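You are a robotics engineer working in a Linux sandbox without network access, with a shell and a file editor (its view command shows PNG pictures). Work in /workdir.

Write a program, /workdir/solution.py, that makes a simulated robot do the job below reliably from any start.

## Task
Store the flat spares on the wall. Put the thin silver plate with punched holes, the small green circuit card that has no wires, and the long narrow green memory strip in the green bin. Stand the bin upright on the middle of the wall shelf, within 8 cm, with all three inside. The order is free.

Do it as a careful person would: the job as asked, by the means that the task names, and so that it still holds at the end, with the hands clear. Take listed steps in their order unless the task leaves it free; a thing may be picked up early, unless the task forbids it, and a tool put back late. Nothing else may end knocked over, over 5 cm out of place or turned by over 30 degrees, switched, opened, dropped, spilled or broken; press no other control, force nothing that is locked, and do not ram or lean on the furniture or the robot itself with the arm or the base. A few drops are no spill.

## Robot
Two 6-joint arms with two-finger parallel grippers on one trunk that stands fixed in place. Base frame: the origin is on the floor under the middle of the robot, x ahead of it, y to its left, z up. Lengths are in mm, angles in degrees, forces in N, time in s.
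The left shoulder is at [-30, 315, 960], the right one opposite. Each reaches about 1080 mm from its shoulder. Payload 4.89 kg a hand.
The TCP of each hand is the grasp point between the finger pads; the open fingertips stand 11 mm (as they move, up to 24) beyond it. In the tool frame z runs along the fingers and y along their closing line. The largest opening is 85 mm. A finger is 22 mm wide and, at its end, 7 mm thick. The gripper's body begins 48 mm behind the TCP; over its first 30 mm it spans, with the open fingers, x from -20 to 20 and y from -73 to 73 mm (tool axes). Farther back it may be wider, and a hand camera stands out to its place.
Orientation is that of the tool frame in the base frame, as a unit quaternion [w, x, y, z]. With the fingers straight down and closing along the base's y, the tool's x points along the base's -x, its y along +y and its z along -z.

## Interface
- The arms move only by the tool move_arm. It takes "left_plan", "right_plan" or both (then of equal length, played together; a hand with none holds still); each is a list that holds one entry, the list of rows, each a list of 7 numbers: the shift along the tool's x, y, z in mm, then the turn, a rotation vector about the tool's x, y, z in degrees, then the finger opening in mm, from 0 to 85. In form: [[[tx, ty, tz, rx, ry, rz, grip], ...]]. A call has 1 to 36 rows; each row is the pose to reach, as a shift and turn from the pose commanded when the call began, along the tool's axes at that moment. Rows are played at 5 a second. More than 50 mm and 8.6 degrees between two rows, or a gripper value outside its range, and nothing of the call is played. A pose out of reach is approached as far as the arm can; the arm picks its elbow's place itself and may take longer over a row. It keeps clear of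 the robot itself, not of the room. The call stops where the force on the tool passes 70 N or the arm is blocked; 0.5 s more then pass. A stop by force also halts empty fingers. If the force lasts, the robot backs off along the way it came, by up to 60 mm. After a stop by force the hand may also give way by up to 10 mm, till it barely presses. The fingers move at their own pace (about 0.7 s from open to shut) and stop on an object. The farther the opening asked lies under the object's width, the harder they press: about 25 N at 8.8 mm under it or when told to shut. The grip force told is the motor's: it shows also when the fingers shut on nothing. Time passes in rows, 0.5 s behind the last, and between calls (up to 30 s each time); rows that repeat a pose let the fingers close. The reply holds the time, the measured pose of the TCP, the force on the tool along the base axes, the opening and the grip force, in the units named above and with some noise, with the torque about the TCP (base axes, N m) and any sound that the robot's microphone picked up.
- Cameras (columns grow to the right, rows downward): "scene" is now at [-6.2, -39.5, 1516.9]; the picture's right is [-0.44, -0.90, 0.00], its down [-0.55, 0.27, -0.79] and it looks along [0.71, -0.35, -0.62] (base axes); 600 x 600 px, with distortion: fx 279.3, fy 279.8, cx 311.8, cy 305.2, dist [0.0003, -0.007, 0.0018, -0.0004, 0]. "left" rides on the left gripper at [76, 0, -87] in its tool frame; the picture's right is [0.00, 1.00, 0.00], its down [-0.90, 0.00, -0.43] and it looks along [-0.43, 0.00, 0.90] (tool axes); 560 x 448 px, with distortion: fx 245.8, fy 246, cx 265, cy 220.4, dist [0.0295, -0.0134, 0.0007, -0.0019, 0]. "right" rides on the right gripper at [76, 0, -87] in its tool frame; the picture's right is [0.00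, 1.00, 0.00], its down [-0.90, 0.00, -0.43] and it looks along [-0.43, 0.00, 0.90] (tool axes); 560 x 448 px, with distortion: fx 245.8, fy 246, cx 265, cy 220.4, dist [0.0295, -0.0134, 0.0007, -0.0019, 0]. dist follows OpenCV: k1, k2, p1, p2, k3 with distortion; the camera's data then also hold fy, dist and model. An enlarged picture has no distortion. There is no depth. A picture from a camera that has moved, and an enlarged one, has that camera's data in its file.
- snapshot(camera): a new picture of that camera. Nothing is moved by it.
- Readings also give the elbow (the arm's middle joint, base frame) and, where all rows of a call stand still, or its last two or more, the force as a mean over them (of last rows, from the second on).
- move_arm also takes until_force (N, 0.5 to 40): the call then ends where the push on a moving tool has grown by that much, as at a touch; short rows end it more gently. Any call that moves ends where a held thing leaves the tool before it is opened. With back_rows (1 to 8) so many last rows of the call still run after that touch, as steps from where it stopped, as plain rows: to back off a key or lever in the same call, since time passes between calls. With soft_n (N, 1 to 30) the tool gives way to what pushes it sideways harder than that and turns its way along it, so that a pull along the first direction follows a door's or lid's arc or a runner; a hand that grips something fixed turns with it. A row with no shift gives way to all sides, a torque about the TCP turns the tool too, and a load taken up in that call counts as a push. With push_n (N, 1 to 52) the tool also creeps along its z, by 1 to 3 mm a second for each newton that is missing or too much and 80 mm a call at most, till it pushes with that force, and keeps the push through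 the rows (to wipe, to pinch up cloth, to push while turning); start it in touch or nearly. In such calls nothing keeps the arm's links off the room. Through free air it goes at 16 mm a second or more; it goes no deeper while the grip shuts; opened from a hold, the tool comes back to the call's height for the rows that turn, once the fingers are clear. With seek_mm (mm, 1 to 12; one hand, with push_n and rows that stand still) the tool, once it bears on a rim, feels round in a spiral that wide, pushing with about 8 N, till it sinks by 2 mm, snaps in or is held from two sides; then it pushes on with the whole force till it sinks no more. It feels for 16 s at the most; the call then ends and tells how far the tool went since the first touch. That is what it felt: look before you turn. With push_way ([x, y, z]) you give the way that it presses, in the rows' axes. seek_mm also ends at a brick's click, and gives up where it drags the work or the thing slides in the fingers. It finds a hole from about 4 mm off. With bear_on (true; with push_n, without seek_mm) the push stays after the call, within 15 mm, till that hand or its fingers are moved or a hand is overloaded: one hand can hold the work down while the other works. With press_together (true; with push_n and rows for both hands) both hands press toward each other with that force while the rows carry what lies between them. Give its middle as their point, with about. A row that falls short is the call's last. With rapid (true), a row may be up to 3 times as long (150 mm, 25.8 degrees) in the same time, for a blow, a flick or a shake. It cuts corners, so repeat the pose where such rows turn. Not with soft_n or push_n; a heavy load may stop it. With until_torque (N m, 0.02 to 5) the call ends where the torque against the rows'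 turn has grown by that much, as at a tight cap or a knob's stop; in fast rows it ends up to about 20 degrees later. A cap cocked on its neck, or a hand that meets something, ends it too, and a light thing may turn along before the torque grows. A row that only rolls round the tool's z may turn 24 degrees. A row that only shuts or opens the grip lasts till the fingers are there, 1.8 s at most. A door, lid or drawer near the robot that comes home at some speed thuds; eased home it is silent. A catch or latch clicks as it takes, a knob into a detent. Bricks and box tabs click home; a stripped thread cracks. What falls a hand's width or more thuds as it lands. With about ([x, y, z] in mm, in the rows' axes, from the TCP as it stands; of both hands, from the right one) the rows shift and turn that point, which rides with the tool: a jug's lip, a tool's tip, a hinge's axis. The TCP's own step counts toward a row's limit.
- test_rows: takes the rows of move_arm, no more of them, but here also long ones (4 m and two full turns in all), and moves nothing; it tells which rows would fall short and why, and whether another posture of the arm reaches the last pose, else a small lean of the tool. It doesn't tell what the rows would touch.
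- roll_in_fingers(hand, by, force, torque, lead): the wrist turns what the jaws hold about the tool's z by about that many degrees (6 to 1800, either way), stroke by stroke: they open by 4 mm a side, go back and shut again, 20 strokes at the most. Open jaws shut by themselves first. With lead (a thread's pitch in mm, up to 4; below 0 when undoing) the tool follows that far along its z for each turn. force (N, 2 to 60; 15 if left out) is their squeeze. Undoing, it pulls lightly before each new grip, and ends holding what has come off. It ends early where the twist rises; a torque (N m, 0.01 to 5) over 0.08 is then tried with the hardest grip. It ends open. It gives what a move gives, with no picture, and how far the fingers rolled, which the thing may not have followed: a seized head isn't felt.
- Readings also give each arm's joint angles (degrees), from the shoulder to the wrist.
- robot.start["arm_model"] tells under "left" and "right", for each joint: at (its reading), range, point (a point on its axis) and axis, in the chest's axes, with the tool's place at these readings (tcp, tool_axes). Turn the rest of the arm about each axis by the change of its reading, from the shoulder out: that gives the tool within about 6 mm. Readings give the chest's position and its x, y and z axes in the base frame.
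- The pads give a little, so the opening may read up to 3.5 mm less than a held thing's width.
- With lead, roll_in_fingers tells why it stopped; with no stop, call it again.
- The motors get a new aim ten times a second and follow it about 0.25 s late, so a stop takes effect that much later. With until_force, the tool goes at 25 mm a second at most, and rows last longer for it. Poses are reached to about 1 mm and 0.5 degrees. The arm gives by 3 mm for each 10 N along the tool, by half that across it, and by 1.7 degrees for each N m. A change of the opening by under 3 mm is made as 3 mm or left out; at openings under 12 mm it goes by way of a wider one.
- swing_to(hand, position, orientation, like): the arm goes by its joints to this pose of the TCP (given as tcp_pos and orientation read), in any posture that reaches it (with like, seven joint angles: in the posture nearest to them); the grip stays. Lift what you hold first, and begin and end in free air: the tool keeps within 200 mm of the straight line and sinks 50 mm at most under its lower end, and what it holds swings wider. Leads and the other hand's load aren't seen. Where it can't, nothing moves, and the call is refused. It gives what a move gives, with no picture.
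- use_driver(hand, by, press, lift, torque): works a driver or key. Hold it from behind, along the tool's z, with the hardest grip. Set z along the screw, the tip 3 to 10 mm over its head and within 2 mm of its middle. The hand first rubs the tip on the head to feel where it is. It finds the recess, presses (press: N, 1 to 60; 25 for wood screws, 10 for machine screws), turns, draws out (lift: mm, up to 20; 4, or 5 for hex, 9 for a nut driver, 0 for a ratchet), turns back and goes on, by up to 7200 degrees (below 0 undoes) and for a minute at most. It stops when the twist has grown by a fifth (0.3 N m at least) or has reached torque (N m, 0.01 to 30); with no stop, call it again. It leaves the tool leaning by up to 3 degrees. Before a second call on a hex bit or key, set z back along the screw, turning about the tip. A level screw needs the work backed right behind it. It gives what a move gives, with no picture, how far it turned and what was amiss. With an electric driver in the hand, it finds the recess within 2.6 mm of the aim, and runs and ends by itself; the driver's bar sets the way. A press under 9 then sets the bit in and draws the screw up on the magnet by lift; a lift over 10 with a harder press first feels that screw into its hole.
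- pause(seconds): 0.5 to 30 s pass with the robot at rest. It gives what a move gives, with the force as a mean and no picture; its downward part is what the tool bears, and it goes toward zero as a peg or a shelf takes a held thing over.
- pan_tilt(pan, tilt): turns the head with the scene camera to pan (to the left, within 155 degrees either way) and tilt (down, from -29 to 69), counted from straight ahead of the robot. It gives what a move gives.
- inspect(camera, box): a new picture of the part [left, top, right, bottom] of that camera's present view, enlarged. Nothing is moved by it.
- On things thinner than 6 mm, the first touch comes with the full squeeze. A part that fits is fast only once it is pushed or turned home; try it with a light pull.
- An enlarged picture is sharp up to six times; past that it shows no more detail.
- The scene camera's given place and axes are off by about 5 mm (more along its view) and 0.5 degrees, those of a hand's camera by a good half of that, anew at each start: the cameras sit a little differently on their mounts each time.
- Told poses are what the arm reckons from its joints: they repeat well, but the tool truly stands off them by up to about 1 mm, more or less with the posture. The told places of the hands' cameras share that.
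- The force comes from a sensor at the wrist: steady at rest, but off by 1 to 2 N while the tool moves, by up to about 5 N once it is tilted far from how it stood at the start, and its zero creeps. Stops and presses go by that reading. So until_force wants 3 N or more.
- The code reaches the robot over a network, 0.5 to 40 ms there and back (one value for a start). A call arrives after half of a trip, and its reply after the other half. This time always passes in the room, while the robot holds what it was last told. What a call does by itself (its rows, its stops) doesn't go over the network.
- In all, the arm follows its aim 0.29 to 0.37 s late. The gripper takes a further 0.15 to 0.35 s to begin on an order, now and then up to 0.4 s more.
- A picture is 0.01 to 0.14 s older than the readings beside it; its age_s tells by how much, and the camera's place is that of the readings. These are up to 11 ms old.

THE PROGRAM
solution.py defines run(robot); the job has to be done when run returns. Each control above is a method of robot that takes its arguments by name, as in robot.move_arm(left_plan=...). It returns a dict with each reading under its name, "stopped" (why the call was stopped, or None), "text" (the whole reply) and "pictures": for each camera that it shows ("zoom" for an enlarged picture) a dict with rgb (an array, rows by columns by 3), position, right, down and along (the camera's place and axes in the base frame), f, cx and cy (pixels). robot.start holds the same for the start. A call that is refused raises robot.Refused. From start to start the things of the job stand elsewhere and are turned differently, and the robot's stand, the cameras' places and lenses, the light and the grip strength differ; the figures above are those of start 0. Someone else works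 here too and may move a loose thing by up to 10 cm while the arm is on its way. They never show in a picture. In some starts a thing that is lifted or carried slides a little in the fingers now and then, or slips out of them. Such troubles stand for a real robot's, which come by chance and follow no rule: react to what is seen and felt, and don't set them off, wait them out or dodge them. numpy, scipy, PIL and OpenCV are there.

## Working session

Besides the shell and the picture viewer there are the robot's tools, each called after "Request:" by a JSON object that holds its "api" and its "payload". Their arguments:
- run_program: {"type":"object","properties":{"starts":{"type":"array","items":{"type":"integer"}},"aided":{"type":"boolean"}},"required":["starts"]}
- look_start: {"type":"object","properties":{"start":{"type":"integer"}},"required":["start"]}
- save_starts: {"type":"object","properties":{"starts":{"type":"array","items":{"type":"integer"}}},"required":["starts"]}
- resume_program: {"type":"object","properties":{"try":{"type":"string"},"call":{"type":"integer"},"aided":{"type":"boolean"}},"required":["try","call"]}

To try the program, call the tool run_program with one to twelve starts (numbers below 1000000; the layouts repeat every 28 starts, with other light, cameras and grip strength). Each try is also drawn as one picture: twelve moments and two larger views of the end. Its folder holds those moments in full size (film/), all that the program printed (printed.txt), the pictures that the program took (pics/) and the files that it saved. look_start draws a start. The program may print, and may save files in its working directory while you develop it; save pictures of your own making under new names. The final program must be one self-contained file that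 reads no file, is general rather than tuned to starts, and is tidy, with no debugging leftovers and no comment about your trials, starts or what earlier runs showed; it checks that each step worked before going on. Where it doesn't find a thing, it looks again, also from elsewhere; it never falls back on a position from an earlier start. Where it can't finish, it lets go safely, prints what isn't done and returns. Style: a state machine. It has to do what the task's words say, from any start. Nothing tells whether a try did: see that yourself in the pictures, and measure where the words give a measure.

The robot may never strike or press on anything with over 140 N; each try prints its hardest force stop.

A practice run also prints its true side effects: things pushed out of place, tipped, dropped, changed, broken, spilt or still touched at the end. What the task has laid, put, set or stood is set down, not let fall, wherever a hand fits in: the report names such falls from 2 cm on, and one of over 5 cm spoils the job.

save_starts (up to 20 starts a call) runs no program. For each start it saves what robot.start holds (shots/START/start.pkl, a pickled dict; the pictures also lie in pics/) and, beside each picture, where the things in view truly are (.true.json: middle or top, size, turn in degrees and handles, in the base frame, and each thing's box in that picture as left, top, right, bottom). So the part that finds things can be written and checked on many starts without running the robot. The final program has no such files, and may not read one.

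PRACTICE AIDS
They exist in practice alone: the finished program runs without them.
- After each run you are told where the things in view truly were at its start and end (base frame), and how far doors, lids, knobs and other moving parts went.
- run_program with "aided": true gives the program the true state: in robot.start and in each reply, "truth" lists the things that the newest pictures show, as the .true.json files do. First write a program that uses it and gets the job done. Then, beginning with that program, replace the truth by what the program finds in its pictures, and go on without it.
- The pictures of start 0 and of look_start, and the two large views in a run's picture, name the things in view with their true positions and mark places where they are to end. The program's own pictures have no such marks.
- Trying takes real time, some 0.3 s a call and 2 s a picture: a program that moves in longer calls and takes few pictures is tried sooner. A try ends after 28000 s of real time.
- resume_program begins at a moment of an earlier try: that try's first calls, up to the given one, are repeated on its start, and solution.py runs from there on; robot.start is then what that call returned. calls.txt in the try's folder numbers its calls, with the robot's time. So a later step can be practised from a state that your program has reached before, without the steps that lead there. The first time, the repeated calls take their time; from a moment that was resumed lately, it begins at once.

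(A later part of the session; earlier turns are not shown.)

Request:
{"api": "run_program", "payload": {"starts": [0,1,3,4,5,6], "aided": true}}

```text
start 0: the program ran to its end; ended at 264 s after 136 calls; force stops 1, the hardest at 84 N; side effects: none; picture: runs/008_start0/film.png
truly, at the start (base frame, mm): port plate middle [827.0, -63.0, 761.0], turned -88.0 degrees; board bin middle [608.0, -353.0, 802.0], turned -45.0 degrees; scrap card middle [275.0, -555.0, 766.0], turned -130.0 degrees; memory module middle [376.0, -738.0, 761.0], turned 41.0 degrees; parts shelf top [934.0, -693.0, 1198.0], turned -135.0 degrees
truly, at the end (base frame, mm): port plate middle [608.0, -353.0, 765.0], turned -45.0 degrees; board bin middle [608.0, -353.0, 802.0], turned -45.0 degrees; scrap card middle [275.0, -555.0, 766.0], turned -130.0 degrees; memory module middle [579.0, -370.0, 768.0], turned 0.0 degrees; parts shelf top [934.0, -693.0, 1198.0], turned -135.0 degrees
truly, parts that move: supply rocker switch turns from -11 (shut) to 11 (open) degrees: -11 at the start, -11 to -11 on the way, -11 at the end; supply fan wheel turns from 0 (shut) to 360 (open) degrees: 0 at the start, 0 to 0 on the way, 0 at the end; space key slides from 0 (shut) to 4 (open) mm: -0 at the start, -0 to -0 on the way, -0 at the end; altgr key slides from 0 (shut) to 4 (open) mm: -0 at the start, -0 to -0 on the way, -0 at the end; n key slides from 0 (shut) to 4 (open) mm: -0 at the start, -0 to -0 on the way, -0 at the end; m key slides from 0 (shut) to 4 (open) mm: -0 at the start, -0 to -0 on the way, -0 at the end; b key slides from 0 (shut) to 4 (open) mm: -0 at the start, -0 to -0 on the way, -0 at the end; fn key slides from 0 (shut) to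 4 (open) mm: -0 at the start, -0 to -0 on the way, -0 at the end
last pose from
     121 t245.8 r n10 [104.3, -1308.4, 958.2] F[0.3, 1.8, -0.9] w85.3/0.0
     122 snapshot
    fit_bin  [624.6, -368.5, 759.9] yaw 45.5 score 0.00 ERR [16.6, -15.5, -0.1] 0.5 tilt 0
    find_part memory strip [-147.7, -1445.4, 759.9] yaw -7.9 score 0.68 ERR [-726.7, -1075.4, -7.1] -7.9 tilt 0
== find_part memory strip cpu 33
     124 t247.7 r n4 [134.7, -1289.7, 1060.7] F[-0.1, 2.1, -0.8] w85.3/0.1
     125 snapshot
    fit_bin  [624.6, -368.5, 759.9] yaw 45.5 score 0.00 ERR [16.6, -15.5, -0.1] 0.5 tilt 0
    find_bin  none
    fit_bin  [624.6, -368.5, 759.9] yaw 45.5 score 0.00 ERR [16.6, -15.5, -0.1] 0.5 tilt 0
    find_part memory strip [-120.9, -1444.9, 759.9] yaw 174.6 score 0.62 ERR [-699.9, -1074.9, -7.1] -5.4 tilt 0
== approach_part memory strip cpu 34
     test right hand would fall short: row 4, 5, 6, 7 (row 4: joint 3 at its end (1 is at the shoulder); short by 11.0 mm and 0.0 degrees; no clear posture reaches the last pose fr
     128 t251.0 r n8 [-86.6, -1384.9, 960.2] F[-0.1, 1.4, -0.6] w85.3/0.1
     129 snapshot
    fit_bin  [624.6, -368.5, 759.9] yaw 45.5 score 0.00 ERR [16.6, -15.5, -0.1] 0.5 tilt 0
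    find_part memory strip [-110.7, -1444.5, 759.9] yaw 170.1 score 0.56 ERR [-689.7, -1074.5, -7.1] -9.9 tilt 0
== find_part memory strip cpu 35
     test right hand would fall short: row 2, 3, 4 (row 2: joint 3 at its end (1 is at the shoulder); short by 16.0 mm and 4.0 degrees; no clear posture reaches the last pose from 
     132 t252.9 r n4 [-68.8, -1353.6, 1060.8] F[-1.0, 2.3, -1.1] w85.3/0.1
     133 snapshot
    fit_bin  [624.6, -368.5, 759.9] yaw 45.5 score 0.00 ERR [16.6, -15.5, -0.1] 0.5 tilt 0
    find_bin  none
    fit_bin  [624.6, -368.5, 759.9] yaw 45.5 score 0.00 ERR [16.6, -15.5, -0.1] 0.5 tilt 0
    find_part memory strip [-111.5, -1444.0, 759.9] yaw 172.7 score 0.58 ERR [-690.5, -1074.0, -7.1] -7.3 tilt 0
     135 t260.2 r n36 [638.2, -946.5, 1094.4] F[-3.0, -2.0, 0.7] w85.3/0.1 stops so far: 1, the hardest at 84 N stopped in row 29 (right hand): the force on the tool passed its limit at 84 N (the readings are from after th
FIND_PART: the right hand didn't get through
== recover memory strip cpu 36
== finish memory strip cpu 36
     136 t264.4 r n18 [224.7, -692.0, 1362.1] F[-0.5, 1.0, -0.1] w85.3/0.1 stops so far: 1, the hardest at 84 N
FINISH: the right hand didn't get through
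Not done: the memory strip is not in the bin; the circuit card is not in the bin; the bin does not stand on the middle of the shelf

start 1: the program ran to its end; ended at 68 s after 35 calls; force stops 1, the hardest at 104 N; side effects: none; picture: runs/008_start1/film.png
truly, at the start (base frame, mm): port plate middle [401.0, 150.0, 761.0], turned -86.0 degrees; board bin middle [430.0, -170.0, 802.0], turned 0.0 degrees; scrap card middle [334.0, -469.0, 766.0], turned -7.0 degrees; memory module middle [323.0, -369.0, 761.0], turned 143.0 degrees; parts shelf top [900.0, -180.0, 1198.0], turned -90.0 degrees
truly, at the end (base frame, mm): port plate middle [401.0, 150.0, 761.0], turned -86.0 degrees; board bin middle [430.0, -170.0, 802.0], turned 0.0 degrees; scrap card middle [334.0, -469.0, 766.0], turned -7.0 degrees; memory module middle [323.0, -369.0, 761.0], turned 143.0 degrees; parts shelf top [900.0, -180.0, 1198.0], turned -90.0 degrees
truly, parts that move: supply rocker switch turns from -11 (shut) to 11 (open) degrees: -11 at the start, -11 to -11 on the way, -11 at the end; supply fan wheel turns from 0 (shut) to 360 (open) degrees: 0 at the start, 0 to 0 on the way, 0 at the end
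9.6, 745.3] yaw 90.0 score 0.98 ERR [-4.3, 0.4, -14.7] 0.0 tilt 0
    fit_bin  [425.7, -169.6, 745.3] yaw 90.0 score 0.98 ERR [-4.3, 0.4, -14.7] -0.0 tilt 0
    find_part silver plate [394.2, 165.2, 745.3] yaw 4.1 score 0.85 ERR [-6.8, 15.2, -14.7] 0.1 tilt 0
     test left hand would fall short: row 8 (row 8: joint 3 at its end (1 is at the shoulder); short by 10.0 mm and 1.0 degrees; no clear posture reaches the last pose from here; i
     23 t41.0 l n10 [390.2, -366.6, 1125.3] F[0.6, -0.3, 1.0] w85.2/0.0
     24 snapshot
    fit_bin  [429.7, -163.4, 745.3] yaw 89.8 score 0.85 ERR [-0.3, 6.6, -14.7] -0.2 tilt 0
    fit_bin  [429.8, -163.3, 745.3] yaw 89.8 score 0.85 ERR [-0.2, 6.7, -14.7] -0.2 tilt 0
    find_part silver plate [668.3, -431.2, 745.3] yaw 185.2 score 0.52 ERR [267.3, -581.2, -14.7] 1.2 tilt 0
     26 t47.4 l n22 [381.1, 292.5, 1123.9] F[0.0, -0.9, 0.5] w85.2/0.1
     27 snapshot
    fit_bin  [429.3, -187.8, 745.3] yaw 90.1 score 0.99 ERR [-0.7, -17.8, -14.7] 0.1 tilt 0
    fit_bin  [429.3, -187.7, 745.3] yaw 90.1 score 0.99 ERR [-0.7, -17.7, -14.7] 0.1 tilt 0
    find_part silver plate [399.9, 145.6, 745.3] yaw 4.2 score 0.79 ERR [-1.1, -4.4, -14.7] 0.2 tilt 0
     28 t53.1 l n19 [219.8, 696.8, 1359.9] F[0.4, 0.8, -0.9] w85.2/0.1
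     30 t56.2 r n12 [461.5, -945.1, 1123.3] F[-0.6, -0.8, -0.5] w85.2/0.0
     31 snapshot
    fit_bin  [429.3, -187.8, 745.3] yaw 90.1 score 0.00 ERR [-0.7, -17.8, -14.7] 0.1 tilt 0
    find_bin  none
    fit_bin  [429.3, -187.8, 745.3] yaw 90.1 score 0.00 ERR [-0.7, -17.8, -14.7] 0.1 tilt 0
    find_part silver plate [662.3, -383.9, 745.3] yaw 186.6 score 0.48 ERR [261.3, -533.9, -14.7] 2.6 tilt 0
     test right hand would fall short: row 10, 11, 12, 13, 14, 15, 16, 17 (row 10: joint 3 at its end (1 is at the shoulder); short by 37.0 mm and 0.0 degrees; another posture of t
     34 t62.8 r n36 [791.4, -477.4, 1125.8] F[-2.7, -4.8, -0.3] w85.2/0.0 stops so far: 1, the hardest at 104 N stopped in row 25 (right hand): the force on the tool passed its limit at 104 N (the readings are from after t
FIND_PART: the right hand didn't get through
== recover silver plate cpu 17
== finish silver plate cpu 17
     35 t68.0 r n23 [229.1, -711.3, 1369.8] F[0.2, 0.2, -0.3] w85.2/0.0 stops so far: 1, the hardest at 104 N
FINISH: the right hand didn't get through
Not done: the silver plate is not in the bin; the memory strip is not in the bin; the circuit card is not in the bin; the bin does not stand on the middle of the shelf

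start 3: the program ran to its end; ended at 232 s after 107 calls; force stops 0; side effects: board bin tipped; spare screwdriver was pushed out of place; board bin was dropped, not set down; board bin was let fall 37 cm into its place; picture: runs/008_start3/film.png
truly, at the start (base frame, mm): port plate middle [522.0, 85.0, 761.0], turned 160.0 degrees; board bin middle [430.0, -170.0, 802.0], turned 0.0 degrees; scrap card middle [506.0, -331.0, 766.0], turned 158.0 degrees; memory module middle [412.0, -454.0, 761.0], turned 16.0 degrees; parts shelf top [900.0, -180.0, 1198.0], turned -90.0 degrees
truly, at the end (base frame, mm): port plate middle [687.0, -484.0, 792.0], turned -1.0 degrees; board bin middle [681.0, -474.0, 861.0], turned -96.0 degrees; scrap card middle [511.0, -592.0, 765.0], turned -120.0 degrees; memory module middle [669.0, -498.0, 790.0], turned 99.0 degrees; parts shelf top [900.0, -180.0, 1198.0], turned -90.0 degrees
truly, parts that move: supply rocker switch turns from -11 (shut) to 11 (open) degrees: -11 at the start, -11 to -11 on the way, -11 at the end; supply fan wheel turns from 0 (shut) to 360 (open) degrees: 0 at the start, 0 to 0 on the way, 0 at the end
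 w54.7/14.4
== carry_part circuit card cpu 14
     77 t165.9 r n8 [507.1, -329.3, 919.3] F[-1.2, 0.4, 0.9] w54.7/13.3
     79 t168.8 r n11 [431.1, -127.0, 919.7] F[0.4, -0.5, -0.5] w54.7/13.3
     80 snapshot
    fit_bin  [431.9, -172.9, 759.4] yaw 90.4 score 0.71 ERR [1.9, -2.9, -0.6] 0.4 tilt 0
== lay_part circuit card cpu 14
     81 t170.0 r n2 [431.5, -133.7, 919.4] F[-0.3, 0.1, -0.3] w54.7/13.8
     82 t176.6 r n19 [431.6, -133.6, 791.9] F[0.2, -0.3, 0.6] w54.7/14.2 stopped in row 12 (right hand): the force on the tool changed by as much as was asked; the commanded pose now 
     83 t177.7 r n2 [431.7, -133.8, 793.8] F[0.0, -0.2, -0.3] w54.7/14.1
     84 t179.3 r n3 [431.7, -133.8, 793.8] F[0.1, -0.2, 0.1] w61.4/0.0
     85 t181.4 r n7 [431.9, -133.9, 919.5] F[0.1, -0.1, -0.3] w61.4/0.0
== check_part circuit card cpu 14
     86 t183.1 r n3 [431.9, -133.9, 919.5] F[0.1, 0.0, 0.0] w85.1/0.0
     87 snapshot
    fit_bin  [432.9, -173.2, 759.4] yaw 90.6 score 0.96 ERR [2.9, -3.2, -0.6] 0.6 tilt 0
    find_in_bin circuit card [433.4, -134.2, 778.9] yaw 90.5 score 0.78 ERR [2.4, -1.2, 9.9] 0.5 tilt 0
== choose circuit card cpu 15
== measure_shelf  cpu 15
     89 t187.9 r n16 [538.9, -187.4, 1433.7] F[0.6, -0.7, -1.2] w85.1/0.0
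     90 snapshot
    find_shelf  [869.9, -180.0, 1213.8] yaw -90.0 score 0.00 ERR [-30.1, 0.0, 15.8] -0.0 tilt None
== approach_bin  cpu 15
     92 t191.1 r n12 [523.9, -172.0, 1019.8] F[-1.4, -0.2, 1.8] w85.1/0.0
     93 snapshot
    fit_bin  [433.6, -168.4, 759.4] yaw 90.0 score 0.98 ERR [3.6, 1.6, -0.6] 0.0 tilt 0
     95 t194.1 r n10 [407.5, -70.7, 899.6] F[0.6, -0.2, -0.7] w32.0/0.1
== grip_bin  cpu 15
     96 snapshot
     97 t198.3 r n5 [429.4, -69.5, 821.6] F[0.5, -0.5, -0.5] w32.0/0.0
     98 t200.1 r n3 [429.4, -69.5, 821.6] F[0.6, -0.5, 0.0] w2.9/25.6
     99 snapshot
     100 t201.7 r n4 [429.9, -70.7, 836.3] F[0.5, -0.3, -3.8] w3.2/25.4
== carry_bin  cpu 15
     101 t203.8 r n7 [430.4, -69.0, 941.9] F[0.6, -0.6, -4.0] w3.2/25.4
     102 t207.8 r n17 [631.7, -82.4, 1311.3] F[0.3, -0.7, -3.4] w3.2/25.2
     103 snapshot
     104 snapshot
== stand_bin  cpu 15
     105 t218.3 r n11 [862.9, -81.1, 1310.4] F[0.9, -0.3, -3.8] w3.2/24.5
     106 t224.0 r n22 [862.3, -81.8, 1261.5] F[0.7, -0.4, -3.4] w3.2/25.6
STAND_BIN: no shelf under the bin
== recover  cpu 15
== finish  cpu 15
     107 t231.5 r n34 [220.3, -696.7, 1362.6] F[-0.2, -0.3, 0.5] w84.8/0.0 heard: thud, thud
Not done: the bin does not stand on the middle of the shelf

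start 4: the program ran to its end; ended at 197 s after 81 calls; force stops 0; side effects: none; picture: runs/008_start4/film.png
truly, at the start (base frame, mm): port plate middle [423.0, 99.0, 761.0], turned 33.0 degrees; board bin middle [430.0, -170.0, 802.0], turned 0.0 degrees; scrap card middle [391.0, -616.0, 766.0], turned 93.0 degrees; memory module middle [379.0, -505.0, 761.0], turned 37.0 degrees; parts shelf top [900.0, -180.0, 1198.0], turned -90.0 degrees
truly, at the end (base frame, mm): port plate middle [756.0, -664.0, 770.0], turned -100.0 degrees; board bin middle [775.0, -639.0, 810.0], turned -97.0 degrees; scrap card middle [720.0, -671.0, 779.0], turned -8.0 degrees; memory module middle [750.0, -645.0, 775.0], turned 16.0 degrees; parts shelf top [900.0, -180.0, 1198.0], turned -90.0 degrees
truly, parts that move: supply rocker switch turns from -11 (shut) to 11 (open) degrees: -11 at the start, -11 to -11 on the way, -11 at the end
13.4
== carry_part circuit card cpu 11
     51 t129.1 r n8 [389.4, -617.6, 920.1] F[0.6, 0.6, -0.5] w54.9/13.3
     53 t134.4 r n23 [426.3, -159.1, 918.2] F[0.6, 0.4, 0.0] w54.9/12.9
     54 snapshot
    fit_bin  [427.2, -168.2, 759.6] yaw 90.3 score 0.99 ERR [-2.8, 1.8, -0.4] 0.3 tilt 0
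== lay_part circuit card cpu 11
     55 t135.6 r n2 [427.9, -158.6, 920.2] F[0.8, 0.2, 0.0] w54.9/13.5
     56 t142.2 r n19 [427.3, -159.0, 791.9] F[0.2, 0.6, 1.0] w54.9/13.1 stopped in row 13 (right hand): the force on the tool changed by as much as was asked; the commanded pose now 
     57 t143.3 r n2 [426.5, -158.6, 794.2] F[0.6, 0.9, -0.3] w54.9/13.1
     58 t145.0 r n3 [426.5, -158.6, 794.2] F[0.7, 0.8, 0.3] w61.6/0.1
     59 t147.1 r n7 [427.5, -158.2, 919.4] F[1.1, 0.6, -0.7] w61.6/0.0
== check_part circuit card cpu 11
     60 t148.8 r n3 [427.6, -158.2, 919.4] F[1.0, 0.4, -1.0] w85.0/0.0
     61 snapshot
    fit_bin  [426.6, -169.3, 759.6] yaw 90.7 score 0.96 ERR [-3.4, 0.7, -0.4] 0.7 tilt 0
    find_in_bin circuit card [424.9, -158.6, 776.8] yaw 89.7 score 0.76 ERR [-1.1, -1.6, 7.8] -0.3 tilt 0
== choose circuit card cpu 12
== measure_shelf  cpu 12
     63 t153.8 r n16 [542.9, -172.8, 1425.8] F[0.2, 0.8, 0.3] w85.0/0.1
     64 snapshot
    find_shelf  [868.1, -179.5, 1211.7] yaw -90.0 score 0.00 ERR [-31.9, 0.5, 13.7] 0.0 tilt None
== approach_bin  cpu 12
     66 t156.9 r n12 [518.1, -170.9, 1019.3] F[0.1, -0.2, 0.5] w85.0/0.0
     67 snapshot
    fit_bin  [430.1, -167.6, 759.6] yaw 90.0 score 0.98 ERR [0.1, 2.4, -0.4] 0.0 tilt 0
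     69 t159.9 r n10 [404.0, -69.1, 899.4] F[0.5, 0.6, 0.6] w31.5/0.1
== grip_bin  cpu 12
     70 snapshot
     71 t164.1 r n5 [426.0, -69.3, 821.8] F[0.4, 0.5, 0.9] w31.5/0.0
     72 t166.0 r n3 [426.0, -69.3, 821.8] F[0.5, 0.7, 0.9] w2.8/19.6
     73 snapshot
     74 t167.5 r n4 [426.8, -69.5, 836.7] F[0.4, 0.4, -2.7] w3.1/19.7
== carry_bin  cpu 12
     75 t169.6 r n7 [426.0, -67.7, 941.7] F[0.5, 0.5, -2.8] w3.1/20.0
     76 t173.7 r n17 [632.0, -79.9, 1308.0] F[0.6, 0.3, -2.6] w3.1/19.7
     77 snapshot
     78 snapshot
== stand_bin  cpu 12
     79 t183.8 r n11 [860.7, -79.6, 1307.8] F[0.2, 0.7, -2.4] w3.1/19.7
     80 t189.5 r n22 [860.5, -81.4, 1259.8] F[0.5, 1.2, -0.7] w2.8/19.6
STAND_BIN: no shelf under the bin
== recover  cpu 12
== finish  cpu 12
     81 t197.0 r n34 [221.1, -699.1, 1351.9] F[0.3, 0.3, 0.2] w85.0/0.1 heard: thud
FINISH: the right hand didn't get through
Not done: the bin does not stand on the middle of the shelf

start 5: the program ran to its end; ended at 282 s after 156 calls; force stops 1, the hardest at 82 N; side effects: scrap card2 was dropped, not set down; scrap card was let fall 12 cm into its place; picture: runs/008_start5/film.png
truly, at the start (base frame, mm): port plate middle [375.0, 209.0, 761.0], turned 153.0 degrees; board bin middle [430.0, -170.0, 802.0], turned 0.0 degrees; scrap card middle [357.0, -352.0, 766.0], turned -141.0 degrees; memory module middle [335.0, -494.0, 761.0], turned -1.0 degrees; parts shelf top [900.0, -180.0, 1198.0], turned -90.0 degrees
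truly, at the end (base frame, mm): port plate middle [431.0, -166.0, 765.0], turned 179.0 degrees; board bin middle [430.0, -170.0, 802.0], turned 0.0 degrees; scrap card middle [412.0, -151.0, 774.0], turned -100.0 degrees; memory module middle [434.0, -187.0, 768.0], turned 89.0 degrees; parts shelf top [900.0, -180.0, 1198.0], turned -90.0 degrees
truly, parts that move: supply rocker switch turns from -11 (shut) to 11 (open) degrees: -11 at the start, -11 to -11 on the way, -11 at the end; scrap scale tare button slides from 0 (shut) to 2 (open) mm: -0 at the start, -0 to -0 on the way, -0 at the end; grey switchboard switch turns from -11 (shut) to 11 (open) degrees: -11 at the start, -11 to -11 on the way, -11 at the end; supply fan wheel turns from 0 (shut) to 360 (open) degrees: 0 at the start, 0 to 0 on the way, 0 at the end; four key slides from 0 (shut) to 4 (open) mm: -0 at the start, -0 to -0 on the way, -0 at the end; five key slides from 0 (shut) to 4 (open) mm: -0 at the start, -0 to -0 on the way, -0 at the end; three key slides from 0 (shut) to 4 (open) mm: -0 at the start, -0 to -0 on the way, -0 at the end; fan wheel turns from 0 (shut) to 360 (open) degrees: 0 at the start, 0 to 0 on the way, 0 at the end
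, 1.4, -1.2] w85.3/0.1
     141 snapshot
    fit_bin  [428.5, -168.0, 760.4] yaw 89.7 score 0.99 ERR [-1.5, 2.0, 0.4] -0.3 tilt 0
    fit_bin  [428.5, -168.0, 760.4] yaw 89.7 score 0.99 ERR [-1.5, 2.0, 0.4] -0.3 tilt 0
    find_part circuit card [-15.8, -268.5, 760.4] yaw 90.7 score 0.38 ERR [-427.8, -117.5, -3.6] 10.7 tilt 7
     143 t252.6 r n13 [287.3, -573.4, 1139.9] F[-0.4, 1.6, -1.7] w85.3/0.0
     144 snapshot
    fit_bin  [432.0, -165.7, 760.4] yaw 89.3 score 0.94 ERR [2.0, 4.3, 0.4] -0.7 tilt 0
    fit_bin  [432.0, -165.5, 760.4] yaw 89.2 score 0.94 ERR [2.0, 4.5, 0.4] -0.8 tilt 0
    find_part circuit card [194.9, -384.6, 760.4] yaw 200.1 score 0.46 ERR [-217.1, -233.6, -3.6] -59.9 tilt 7
     test right hand would fall short: row 18, 19, 20, 21, 22, 23, 24, 25, 26, 27, 28, 29, 30, 31, 32, 33 (row 18: joint 6 at its end (1 is at the shoulder); short by 14.0 mm and 1
     test right hand would fall short: row 18, 19, 20, 21, 22, 23, 24, 25, 26, 27, 28, 29, 30 (row 18: joint 6 at its end (1 is at the shoulder); short by 17.0 mm and 166.0 degrees
     148 t259.0 r n24 [391.7, 20.8, 1141.0] F[-1.5, 0.7, -0.1] w85.3/0.0
     149 snapshot
    fit_bin  [427.9, -180.0, 760.4] yaw 90.2 score 0.91 ERR [-2.1, -10.0, 0.4] 0.2 tilt 0
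    fit_bin  [428.0, -180.0, 760.4] yaw 90.2 score 0.90 ERR [-2.0, -10.0, 0.4] 0.2 tilt 0
    find_part circuit card [714.5, 231.0, 760.4] yaw 0.3 score 0.61 ERR [302.5, 382.0, -3.6] -79.7 tilt 7
     151 t267.7 r n36 [520.9, -861.7, 1137.0] F[-1.7, 0.8, 0.0] w85.3/0.1
     152 t269.7 r n6 [409.8, -968.5, 1140.2] F[-1.5, 0.7, 0.2] w85.3/0.1
     153 snapshot
    fit_bin  [427.9, -180.0, 760.4] yaw 90.2 score 0.00 ERR [-2.1, -10.0, 0.4] 0.2 tilt 0
    find_bin  none
    fit_bin  [427.9, -180.0, 760.4] yaw 90.2 score 0.00 ERR [-2.1, -10.0, 0.4] 0.2 tilt 0
    find_part circuit card [796.4, -869.4, 760.4] yaw 62.0 score 0.40 ERR [384.4, -718.4, -3.6] -18.0 tilt 7
     155 t276.9 r n36 [790.8, -471.9, 1140.1] F[-1.2, -4.2, -1.8] w85.3/0.2 stops so far: 1, the hardest at 82 N stopped in row 27 (right hand): the force on the tool passed its limit at 82 N (the readings are from after th
FIND_PART: the right hand didn't get through
== recover circuit card cpu 31
== finish circuit card cpu 31
     156 t282.1 r n23 [223.6, -704.4, 1365.0] F[-0.1, -0.2, 0.0] w85.3/0.0 stops so far: 1, the hardest at 82 N
FINISH: the right hand didn't get through
Not done: the circuit card is not in the bin; the bin does not stand on the middle of the shelf

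start 6: the program ran to its end; ended at 194 s after 80 calls; force stops 0; side effects: board bin tipped; board bin was dropped, not set down; board bin was let fall 34 cm into its place; picture: runs/008_start6/film.png
truly, at the start (base frame, mm): port plate middle [443.0, 155.0, 761.0], turned 135.0 degrees; board bin middle [430.0, -170.0, 802.0], turned 0.0 degrees; scrap card middle [465.0, -406.0, 766.0], turned -105.0 degrees; memory module middle [333.0, -500.0, 761.0], turned -67.0 degrees; parts shelf top [900.0, -180.0, 1198.0], turned -90.0 degrees
truly, at the end (base frame, mm): port plate middle [626.0, -534.0, 791.0], turned 80.0 degrees; board bin middle [715.0, -588.0, 869.0], turned -88.0 degrees; scrap card middle [640.0, -543.0, 782.0], turned -16.0 degrees; memory module middle [616.0, -562.0, 789.0], turned -50.0 degrees; parts shelf top [900.0, -180.0, 1198.0], turned -90.0 degrees
truly, parts that move: supply rocker switch turns from -11 (shut) to 11 (open) degrees: -11 at the start, -11 to -11 on the way, -11 at the end
797.2] F[0.9, -0.4, 0.2] w54.8/17.0
== carry_part circuit card cpu 11
     50 t128.2 r n8 [467.5, -404.1, 919.9] F[1.0, -0.5, 0.3] w54.8/16.6
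     52 t131.3 r n12 [432.9, -134.3, 920.0] F[1.2, -0.1, 0.7] w54.8/16.9
     53 snapshot
    fit_bin  [433.0, -172.5, 759.8] yaw 90.0 score 0.87 ERR [3.0, -2.5, -0.2] 0.0 tilt 0
== lay_part circuit card cpu 12
     54 t132.5 r n2 [432.9, -134.4, 920.0] F[1.1, -0.3, 0.6] w54.8/17.0
     55 t139.0 r n19 [433.2, -133.3, 792.4] F[1.0, -0.3, 1.5] w54.8/17.1 stopped in row 12 (right hand): the force on the tool changed by as much as was asked; the commanded pose now 
     56 t140.1 r n2 [433.1, -133.4, 794.4] F[1.1, -0.3, 0.6] w54.8/17.4
     57 t141.7 r n3 [433.1, -133.4, 794.4] F[1.2, -0.5, 1.2] w61.6/0.1
     58 t143.8 r n7 [433.2, -133.8, 919.6] F[1.1, -0.3, 1.3] w61.6/0.1
== check_part circuit card cpu 12
     59 t145.7 r n3 [433.2, -133.8, 919.6] F[1.0, -0.2, 1.2] w85.2/0.0
     60 snapshot
    fit_bin  [434.7, -172.5, 759.8] yaw 90.4 score 0.93 ERR [4.7, -2.5, -0.2] 0.4 tilt 0
    find_in_bin circuit card [434.3, -134.3, 776.8] yaw 270.8 score 0.73 ERR [1.3, 0.7, 7.8] 0.8 tilt 0
== choose circuit card cpu 13
== measure_shelf  cpu 13
     62 t150.7 r n16 [536.3, -170.0, 1430.7] F[-0.6, -0.3, 0.1] w85.2/0.1
     63 snapshot
    find_shelf  [871.1, -179.7, 1211.7] yaw -89.9 score 0.00 ERR [-28.9, 0.3, 13.7] 0.1 tilt None
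== approach_bin  cpu 13
     65 t153.9 r n12 [528.0, -172.0, 1019.4] F[-0.1, 0.2, 1.4] w85.2/0.0
     66 snapshot
    fit_bin  [432.2, -167.8, 759.8] yaw 90.1 score 0.97 ERR [2.2, 2.2, -0.2] 0.1 tilt 0
     68 t156.8 r n10 [405.1, -70.1, 898.9] F[0.1, -0.6, 0.3] w31.6/0.0
== grip_bin  cpu 13
     69 snapshot
     70 t161.0 r n5 [429.4, -68.6, 822.5] F[-0.6, 0.0, 0.4] w31.6/0.0
     71 t162.8 r n3 [429.5, -68.6, 822.4] F[0.1, 0.2, 1.8] w2.8/30.2
     72 snapshot
     73 t164.3 r n4 [428.5, -69.3, 836.9] F[-0.3, 0.3, -2.7] w3.2/30.2
== carry_bin  cpu 13
     74 t166.4 r n7 [428.1, -70.0, 942.2] F[0.0, -0.7, -2.7] w3.2/30.7
     75 t170.4 r n17 [634.8, -82.6, 1307.9] F[0.0, -0.2, -2.5] w3.2/29.9
     76 snapshot
     77 snapshot
== stand_bin  cpu 13
     78 t180.5 r n11 [863.1, -81.6, 1308.7] F[-0.8, -0.1, -2.6] w3.2/30.6
     79 t186.2 r n22 [863.7, -81.5, 1260.4] F[0.7, -0.8, 1.0] w2.8/30.5
STAND_BIN: no shelf under the bin
== recover  cpu 13
== finish  cpu 13
     80 t193.7 r n34 [219.2, -696.5, 1357.7] F[0.5, 0.2, 0.6] w85.2/0.1 heard: thud
Not done: the bin does not stand on the middle of the shelf
```

```bash
cd /workdir && ls && wc -l src/* dev/* && cat build.sh && cat src/1_head.py src/2_see.py
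```

```text
__pycache__
build.sh
dev
pics
runs
shots
solution.py
src
start0
tab.py
  110 src/1_head.py
  262 src/2_see.py
  233 src/3_move.py
  171 src/4_plan.py
  382 src/5_job.py
   21 dev/base.py
   49 dev/ex1.py
   58 dev/ex2.py
   46 dev/ex3.py
   28 dev/kin.py
   18 dev/lib.py
    8 dev/mont.py
   17 dev/pat.py
   12 dev/reach.py
   20 dev/t_see.py
   57 dev/trace.py
   24 dev/vis0.py
 1516 total
#!/bin/bash
# build.sh [final]
cd /workdir; cat src/[1-5]_*.py > solution.py; [ "$1" = final ] || cat dev/trace.py >> solution.py; python3 -m py_compile solution.py && wc -l solution.py
"""Put three flat spares in the green bin and stand the bin on the middle of the wall shelf.

Lengths are in mm, angles in degrees, forces in N; places are in the robot's base frame.
The file runs from seeing (View, find_*, fit_*) over moving (Kinematics, Arm) and planning
(Planner) to the state machine (Job).
"""
from collections import Counter
from dataclasses import dataclass, replace
from enum import Enum, auto
from functools import lru_cache
from itertools import product

import cv2
import numpy as np
from scipy.ndimage import map_coordinates
from scipy.optimize import least_squares, minimize
from scipy.spatial.transform import Rotation


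# ------------------------------------------------------------------ the things of the job

@dataclass(frozen=True)
class Part:
    """A flat spare. Marks are its holes or components, as (u0, u1, v0, v1) from its middle."""
    name: str
    length: float
    width: float
    height: float
    silver: bool
    squeeze: float
    marks: tuple


PLATE = Part("silver plate", 158, 48, 3, True, 6.0,
             ((-67, -55, -17, -4), (-67, -55, 4, 17), (-41, 11, -17, -4), (-41, -9, 4, 17),
              (24, 38, -15, 16), (49, 64, -15, 16)))
STRIP = Part("memory strip", 133, 30, 2.5, False, 4.5,
             tuple((u - 5.5, u + 5.5, -4, 9) for u in range(-56, 57, 16)) + ((-64, 64, -15, -11.5),))
CARD = Part("circuit card", 85, 55, 13, False, 6.0,
            ((-38, -26, -20, 20), (-19, 3, -11, 11), (25, 32, -10, -3), (15, 22, 8, 16)))
PARTS = (PLATE, STRIP, CARD)

BIN_LENGTH, BIN_WIDTH, BIN_HEIGHT, BIN_WALL, BIN_CORNER = 200, 150, 85, 3, 12
SHELF_LENGTH, SHELF_DEPTH, SHELF_THICKNESS = 560, 180, 18
USUAL_BENCH_HEIGHT = 750  # only seeds the fit that measures the bench


# ------------------------------------------------------------------ geometry

UP = np.array([0.0, 0.0, 1.0])


def turn(axis, angle):
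    return Rotation.from_euler(axis, angle, degrees=True).as_matrix()


def wrap(angle, period=360):
    return (angle + period / 2) % period - period / 2


def heading(angle):
    return np.array([np.cos(np.radians(angle)), np.sin(np.radians(angle)), 0.0])


def bearing(vector):
    return float(np.degrees(np.arctan2(vector[1], vector[0])))


@dataclass(frozen=True)
class Place:
    """Where a thing lies: the middle of its underside, the way its length points, its tilts."""
    at: np.ndarray
    yaw: float
    pitch: float = 0.0
    roll: float = 0.0
    score: float = 0.0

    @property
    def axes(self):
        return turn("ZYX", (self.yaw, self.pitch, self.roll))

    @property
    def tilt(self):
        return float(np.hypot(self.pitch, self.roll))

    def to_base(self, points):
        return self.at + np.asarray(points) @ self.axes.T

    def to_local(self, points):
        return (np.asarray(points) - self.at) @ self.axes

    def near(self, other, distance, angle):
        return (np.linalg.norm((self.at - other.at)[:2]) < distance
                and abs(wrap(self.yaw - other.yaw, 180)) < angle)


def climb(score, place, steps):
    """The best-scoring place near the given one. Steps: x, y, z, yaw, pitch, roll; 0 holds one."""
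    simplex = np.array([row for row in np.diag(np.array(steps, float)) if row.any()])

    def varied(amounts):
        change = amounts @ simplex
        return Place(place.at + change[:3], *(change[3:] + (place.yaw, place.pitch, place.roll)))

    start = np.vstack([np.zeros(len(simplex)), np.eye(len(simplex))])
    best = minimize(lambda amounts: -score(varied(amounts)), start[0], method="Nelder-Mead",
                    options=dict(initial_simplex=start, xatol=0.03, fatol=1e-4))
    return replace(varied(best.x), score=-best.fun)


# ------------------------------------------------------------------ seeing

PART_MATCH = 0.62    # least correlation of a part's pattern with a picture from afar,
CLOSE_MATCH = 0.70   # with one from right above it,
STORED_MATCH = 0.0  # and with one of the inside of the bin
BIN_MATCH = 0.66     # least share of the bin's visible outline that runs along a green edge


class View:
    """A picture with its camera's model and colour maps that don't depend on the light.

    Colours count from that of the pale background: the bench round bench_spot, if one is given.
    """

    def __init__(self, picture, bench_spot=None):
        self.position = np.array(picture["position"], float)
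        self.axes = np.array([picture["right"], picture["down"], picture["along"]], float)
        self.focal = np.array([picture["f"], picture.get("fy", picture["f"])], float)
        self.centre = np.array([picture["cx"], picture["cy"]], float)
        self.distortion = np.array(picture.get("dist", np.zeros(5)), float)
        smooth = cv2.GaussianBlur(np.asarray(picture["rgb"], np.float32), (0, 0), 0.9)
        red, green, blue = np.moveaxis(np.log(smooth + 4), 2, 0)
        light = (red + green + blue) / 3
        layers = np.array([light, green - (red + blue) / 2, blue - red])
        background = layers.reshape(3, -1)
        if bench_spot is not None:
            pixels = self.project(level_grid(bench_spot, 250, 5).reshape(-1, 3))
            pixels = pixels[sample(light, pixels) > 0]
            if len(pixels) > 500:
                background = np.array([sample(layer, pixels) for layer in layers])
        low, high = np.percentile(background[0], (70, 95))
        pale = np.median(background[:, (background[0] >= low) & (background[0] <= high)], axis=1)
        self.light, self.green, self.blue = layers - pale[:, None, None]
        self.visible = np.ones(light.shape, np.float32)

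    def project(self, points):
        local = (np.asarray(points) - self.position) @ self.axes.T
        x, y = np.moveaxis(local[..., :2] / np.maximum(local[..., 2:], 1.0), -1, 0)
        k1, k2, p1, p2, k3 = self.distortion
        r2 = np.minimum(x * x + y * y, 3.0)
        radial = 1 + r2 * (k1 + r2 * (k2 + r2 * k3)) + np.clip(2 * p1 * y + 2 * p2 * x, -0.1, 0.1)
        return self.centre + self.focal * np.stack([x * radial + p2 * r2, y * radial + p1 * r2], -1)

    def rays(self, pixels):
        flat = ((np.asarray(pixels, float) - self.centre) / self.focal).reshape(-1, 1, 2)
        flat = cv2.undistortPoints(flat, np.eye(3), self.distortion)[:, 0]
        return np.c_[flat, np.ones(len(flat))] @ self.axes

    def on_level(self, pixels, height):
        rays = self.rays(pixels)
        return self.position + rays * (height - self.position[2]) / np.minimum(rays[:, 2:], -1e-3)

    def hide(self, points):
        """Leave out of all fits what lies behind the convex body with these corners."""
        outline = cv2.convexHull(np.clip(self.project(points), -5000, 5000).astype(np.int32))
        cv2.fillConvexPoly(self.visible, outline, 0)

    def colour_of(self, part):
        """How much each pixel has the part's colour rather than the bench's, about 0 to 1."""
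        if part.silver:
            return np.clip(-self.green / 0.05, -0.4, 1.6) * (self.light > -0.9)
        return np.clip(self.green / 0.25, 0, 1)


def sample(image, pixels):
    return map_coordinates(image, [pixels[..., 1], pixels[..., 0]], order=1)


def level_grid(middle, radius, pitch):
    steps = np.arange(-round(radius / pitch), round(radius / pitch) + 1) * pitch
    x, y = np.meshgrid(steps, steps, indexing="ij")
    return np.asarray(middle) + np.stack([x, y, np.zeros_like(x)], -1)


def pattern(part, points, softness):
    """1 where the part shows its own colour, 0 on its marks and around it."""
    def inside(u0, u1, v0, v1):
        u, v = points[..., 0], points[..., 1]
        depth = np.minimum(np.minimum(u - u0, u1 - u), np.minimum(v - v0, v1 - v))
        return np.clip(0.5 + depth / softness, 0, 1)

    body = inside(-part.length / 2, part.length / 2, -part.width / 2, part.width / 2)
    return np.clip(body - sum(inside(*mark) for mark in part.marks), 0, 1).astype(np.float32)


def footprint(length, width, pitch):
    u, v = np.meshgrid(np.linspace(-length / 2, length / 2, int(length / pitch) + 2),
                       np.linspace(-width / 2, width / 2, int(width / pitch) + 2))
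    return np.c_[u.ravel(), v.ravel(), np.zeros(u.size)]


@lru_cache(maxsize=None)
def turned_patterns(part, pitch):
    """(yaw, pattern less its mean, area that it covers) all round."""
    stack = []
    for yaw in range(0, 360, 8):
        points = level_grid(np.zeros(3), part.length / 2 + 18, pitch) @ turn("z", yaw)
        area = ((abs(points[..., 0]) < part.length / 2 + 10)
                & (abs(points[..., 1]) < part.width / 2 + 10))
        drawn = pattern(part, points, 2.5 * pitch)
        drawn = (drawn - drawn[area].mean()) * area
        stack.append((yaw, drawn / np.linalg.norm(drawn), area.astype(np.float32)))
    return stack


def fit_part(view, part, guess, steps=(3, 3, 5, 3, 0, 0), margin=10, colour=None):
    """Refine a part's place by correlating its pattern, and a margin round it, with the view."""
    colour = view.colour_of(part) if colour is None else colour
    points = footprint(part.length + 2 * margin, part.width + 2 * margin, 2.0)
    pixel = np.linalg.norm(guess.at - view.position) / view.focal[0]
    drawn = pattern(part, points, max(3.0, 3.5 * pixel))

    def match(place):
        pixels = view.project(place.to_base(points + UP))
        weight = sample(view.visible, pixels)
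        if weight.mean() < 0.6:
            return weight.mean() - 1
        spread = np.cov(drawn, sample(colour, pixels), aweights=weight)
        return spread[0, 1] / np.sqrt(spread[0, 0] * (spread[1, 1] + 0.01))

    return climb(match, guess, steps)


def find_part(view, part, middle, radius):
    """The best match for the part on the level of middle, within about radius of it."""
    pitch = 3.0
    grid = level_grid(middle, radius + part.length / 2, pitch)
    plan = sample(view.colour_of(part) * view.visible, view.project(grid)).astype(np.float32)
    best, yaws = np.zeros_like(plan), np.zeros_like(plan)
    for yaw, drawn, area in turned_patterns(part, pitch):
        total, squares = cv2.filter2D(plan, -1, area), cv2.filter2D(plan * plan, -1, area)
        spread = np.maximum(squares - total ** 2 / area.sum(), 0) + 0.01 * area.sum()
        match = cv2.filter2D(plan, -1, drawn) / np.sqrt(spread)
        yaws[match > best] = yaw
        best = np.maximum(best, match)
    fits = []
    for _ in range(3):
        peak = np.unravel_index(best.argmax(), best.shape)
        fits.append(fit_part(view, part, Place(grid[peak], float(yaws[peak])), (3, 3, 0, 3, 0, 0)))
        best[np.linalg.norm(grid - grid[peak], axis=-1) < 25] = 0
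    return max(fits, key=lambda place: place.score)


def find_in_bin(view, part, place):
    colour = np.clip(view.green / 0.25, 0, 1)
    colour = 1 - colour if part.silver else colour
    fits = [fit_part(view, part, Place(place.to_base((u, 0, 5)), place.yaw + end), margin=8 * part.silver, colour=colour)
            for u in range(-40, 41, 8) for end in (0, 180)]
    return max(fits, key=lambda fit: fit.score)


@lru_cache(maxsize=None)
def bin_corners(grown=0.0):
    corners = []
    for angle in range(0, 360, 90):
        middle = np.sign(heading(angle + 45)) * (BIN_LENGTH / 2 - BIN_CORNER, BIN_WIDTH / 2 - BIN_CORNER, 0)
        corners += [middle + (BIN_CORNER + grown) * heading(angle + part) + height * UP
                    for part in (0, 30, 60, 90) for height in (0, BIN_HEIGHT)]
    return np.array(corners)


def bin_outline(view, place):
    """Evenly spaced pixels on the bin's outline, and the outward normal at each."""
    hull = cv2.convexHull(view.project(place.to_base(bin_corners())).astype(np.float32))[:, 0]
    hull = np.vstack([hull, hull[:1]])
    run = np.r_[0, np.cumsum(np.linalg.norm(np.diff(hull, axis=0), axis=1))]
    stations = np.linspace(0, run[-1], 240, endpoint=False)
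    pixels = np.c_[np.interp(stations, run, hull[:, 0]), np.interp(stations, run, hull[:, 1])]
    along = np.roll(pixels, -1, 0) - np.roll(pixels, 1, 0)
    return pixels, along[:, ::-1] * (1, -1) / (np.linalg.norm(along, axis=1, keepdims=True) + 1e-9)


def fit_bin(views, guess, steps=(1, 1, 0, 0.5, 0, 0)):
    """Refine the bin's place till its outline has green inside and none outside in all views."""
    greens = [np.clip((view.green - 0.06) / 0.12, 0, 1) for view in views]

    def match(place, band, shares=(0.25, 0.5, 0.75, 1.0)):
        found = counted = 0.0
        for view, green in zip(views, greens):
            pixels, normals = bin_outline(view, place)
            reach = max(3.5, band * view.focal[0] / np.linalg.norm(guess.at - view.position))
            offsets = normals * reach * np.array(shares)[:, None, None]
            weight = sample(view.visible, pixels - offsets) * sample(view.visible, pixels + offsets)
            found += np.mean(weight * (sample(green, pixels - offsets) - sample(green, pixels + offsets)))
            counted += np.mean(weight)
        return found / max(counted, 0.3)

    place = guess
    for band in (40, 20, 9):
        place = climb(lambda trial: match(trial, band), place, np.array(steps) * band / 2)
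    return replace(place, score=match(place, 9, (0.75, 1.0)))


def find_bin(view, height):
    """The best match for the bin standing on that level, or None if nothing large is green."""
    mask = ((view.green > 0.11) & (view.visible > 0)).astype(np.uint8)
    mask = cv2.morphologyEx(mask, cv2.MORPH_OPEN, np.ones((3, 3)))
    fits = []
    for contour in cv2.findContours(mask, cv2.RETR_EXTERNAL, cv2.CHAIN_APPROX_SIMPLE)[0]:
        points = view.on_level(contour[:, 0], height + 0.7 * BIN_HEIGHT)
        middle, sides, yaw = cv2.minAreaRect(points[:, :2].astype(np.float32))
        if min(sides) > 0.5 * BIN_WIDTH and 0.7 * BIN_LENGTH < max(sides) < 2.2 * BIN_LENGTH:
            fits += [fit_bin([view], Place(np.r_[middle, height], yaw + extra)) for extra in (0, 45, 90, 135)]
    return max(fits, key=lambda place: place.score, default=None)


def find_shelf(view, bench_height):
    """The middle of the shelf's top, from the ends of its level blue front edge; or None.

    The place's second axis points at the wall.
    """
    mask = ((view.blue > 0.45) & (view.light < -0.5) & (view.visible > 0)).astype(np.uint8)
    count, labels, stats, _ = cv2.connectedComponentsWithStats(mask)
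    found = []
    for label in range(1, count):
        if stats[label, cv2.CC_STAT_WIDTH] < 80:
            continue
        pixels = np.argwhere(labels == label)[:, ::-1].astype(float)
        middle = pixels.mean(axis=0)
        along = np.linalg.svd(pixels - middle, full_matrices=False)[2][0]
        run = (pixels - middle) @ along
        beyond = middle + np.outer([run.min() - 6, run.max() + 6], along)
        if sample(view.visible, beyond).min() < 1:
            continue
        rays = view.rays(middle + np.outer([run.min(), run.max()], along))
        if rays[:, 2].max() > -0.05:
            continue
        rays /= -rays[:, 2:]
        ends = rays * SHELF_LENGTH / np.linalg.norm(rays[1] - rays[0])
        thickness = len(pixels) * SHELF_LENGTH / np.ptp(run) ** 2
        edge = view.position + ends.mean(axis=0) + SHELF_THICKNESS / 2 * UP
        if 0.4 < thickness / SHELF_THICKNESS < 2 and edge[2] > bench_height + 2 * BIN_HEIGHT:
            yaw = bearing(ends[1] - ends[0])
            yaw += 180 * (heading(yaw + 90) @ ends[0] < 0)
            found.append(Place(edge + SHELF_DEPTH / 2 * heading(yaw + 90), wrap(yaw)))

    def elevation(shelf):
        return (shelf.at - view.position)[2] / np.linalg.norm(shelf.at - view.position)

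    return max(found, key=elevation, default=None)


class BenchMap:
    """Where the bench is bare, as last seen from above."""
    PITCH, RADIUS = 5, 1100

    def __init__(self):
        self.points = level_grid(np.zeros(3), self.RADIUS, self.PITCH)
        self.bare = np.zeros(self.points.shape[:2], np.float32)

    def update(self, view, height):
        pixels = view.project(self.points + height * UP)
        plain = (abs(view.green) < 0.08) & (abs(view.blue) < 0.35) & (abs(view.light) < 0.45)
        plain = cv2.medianBlur(sample(plain.astype(np.float32), pixels), 3)
        known = (sample(view.visible, pixels) > 0.99) & (sample(view.green, pixels) < 0.08)
        self.bare[known] = plain[known]

    def share(self, points):
        """The share of these points that lies over bare bench."""
        return float(np.mean(sample(self.bare, (points[:, 1::-1] + self.RADIUS) / self.PITCH)))
```

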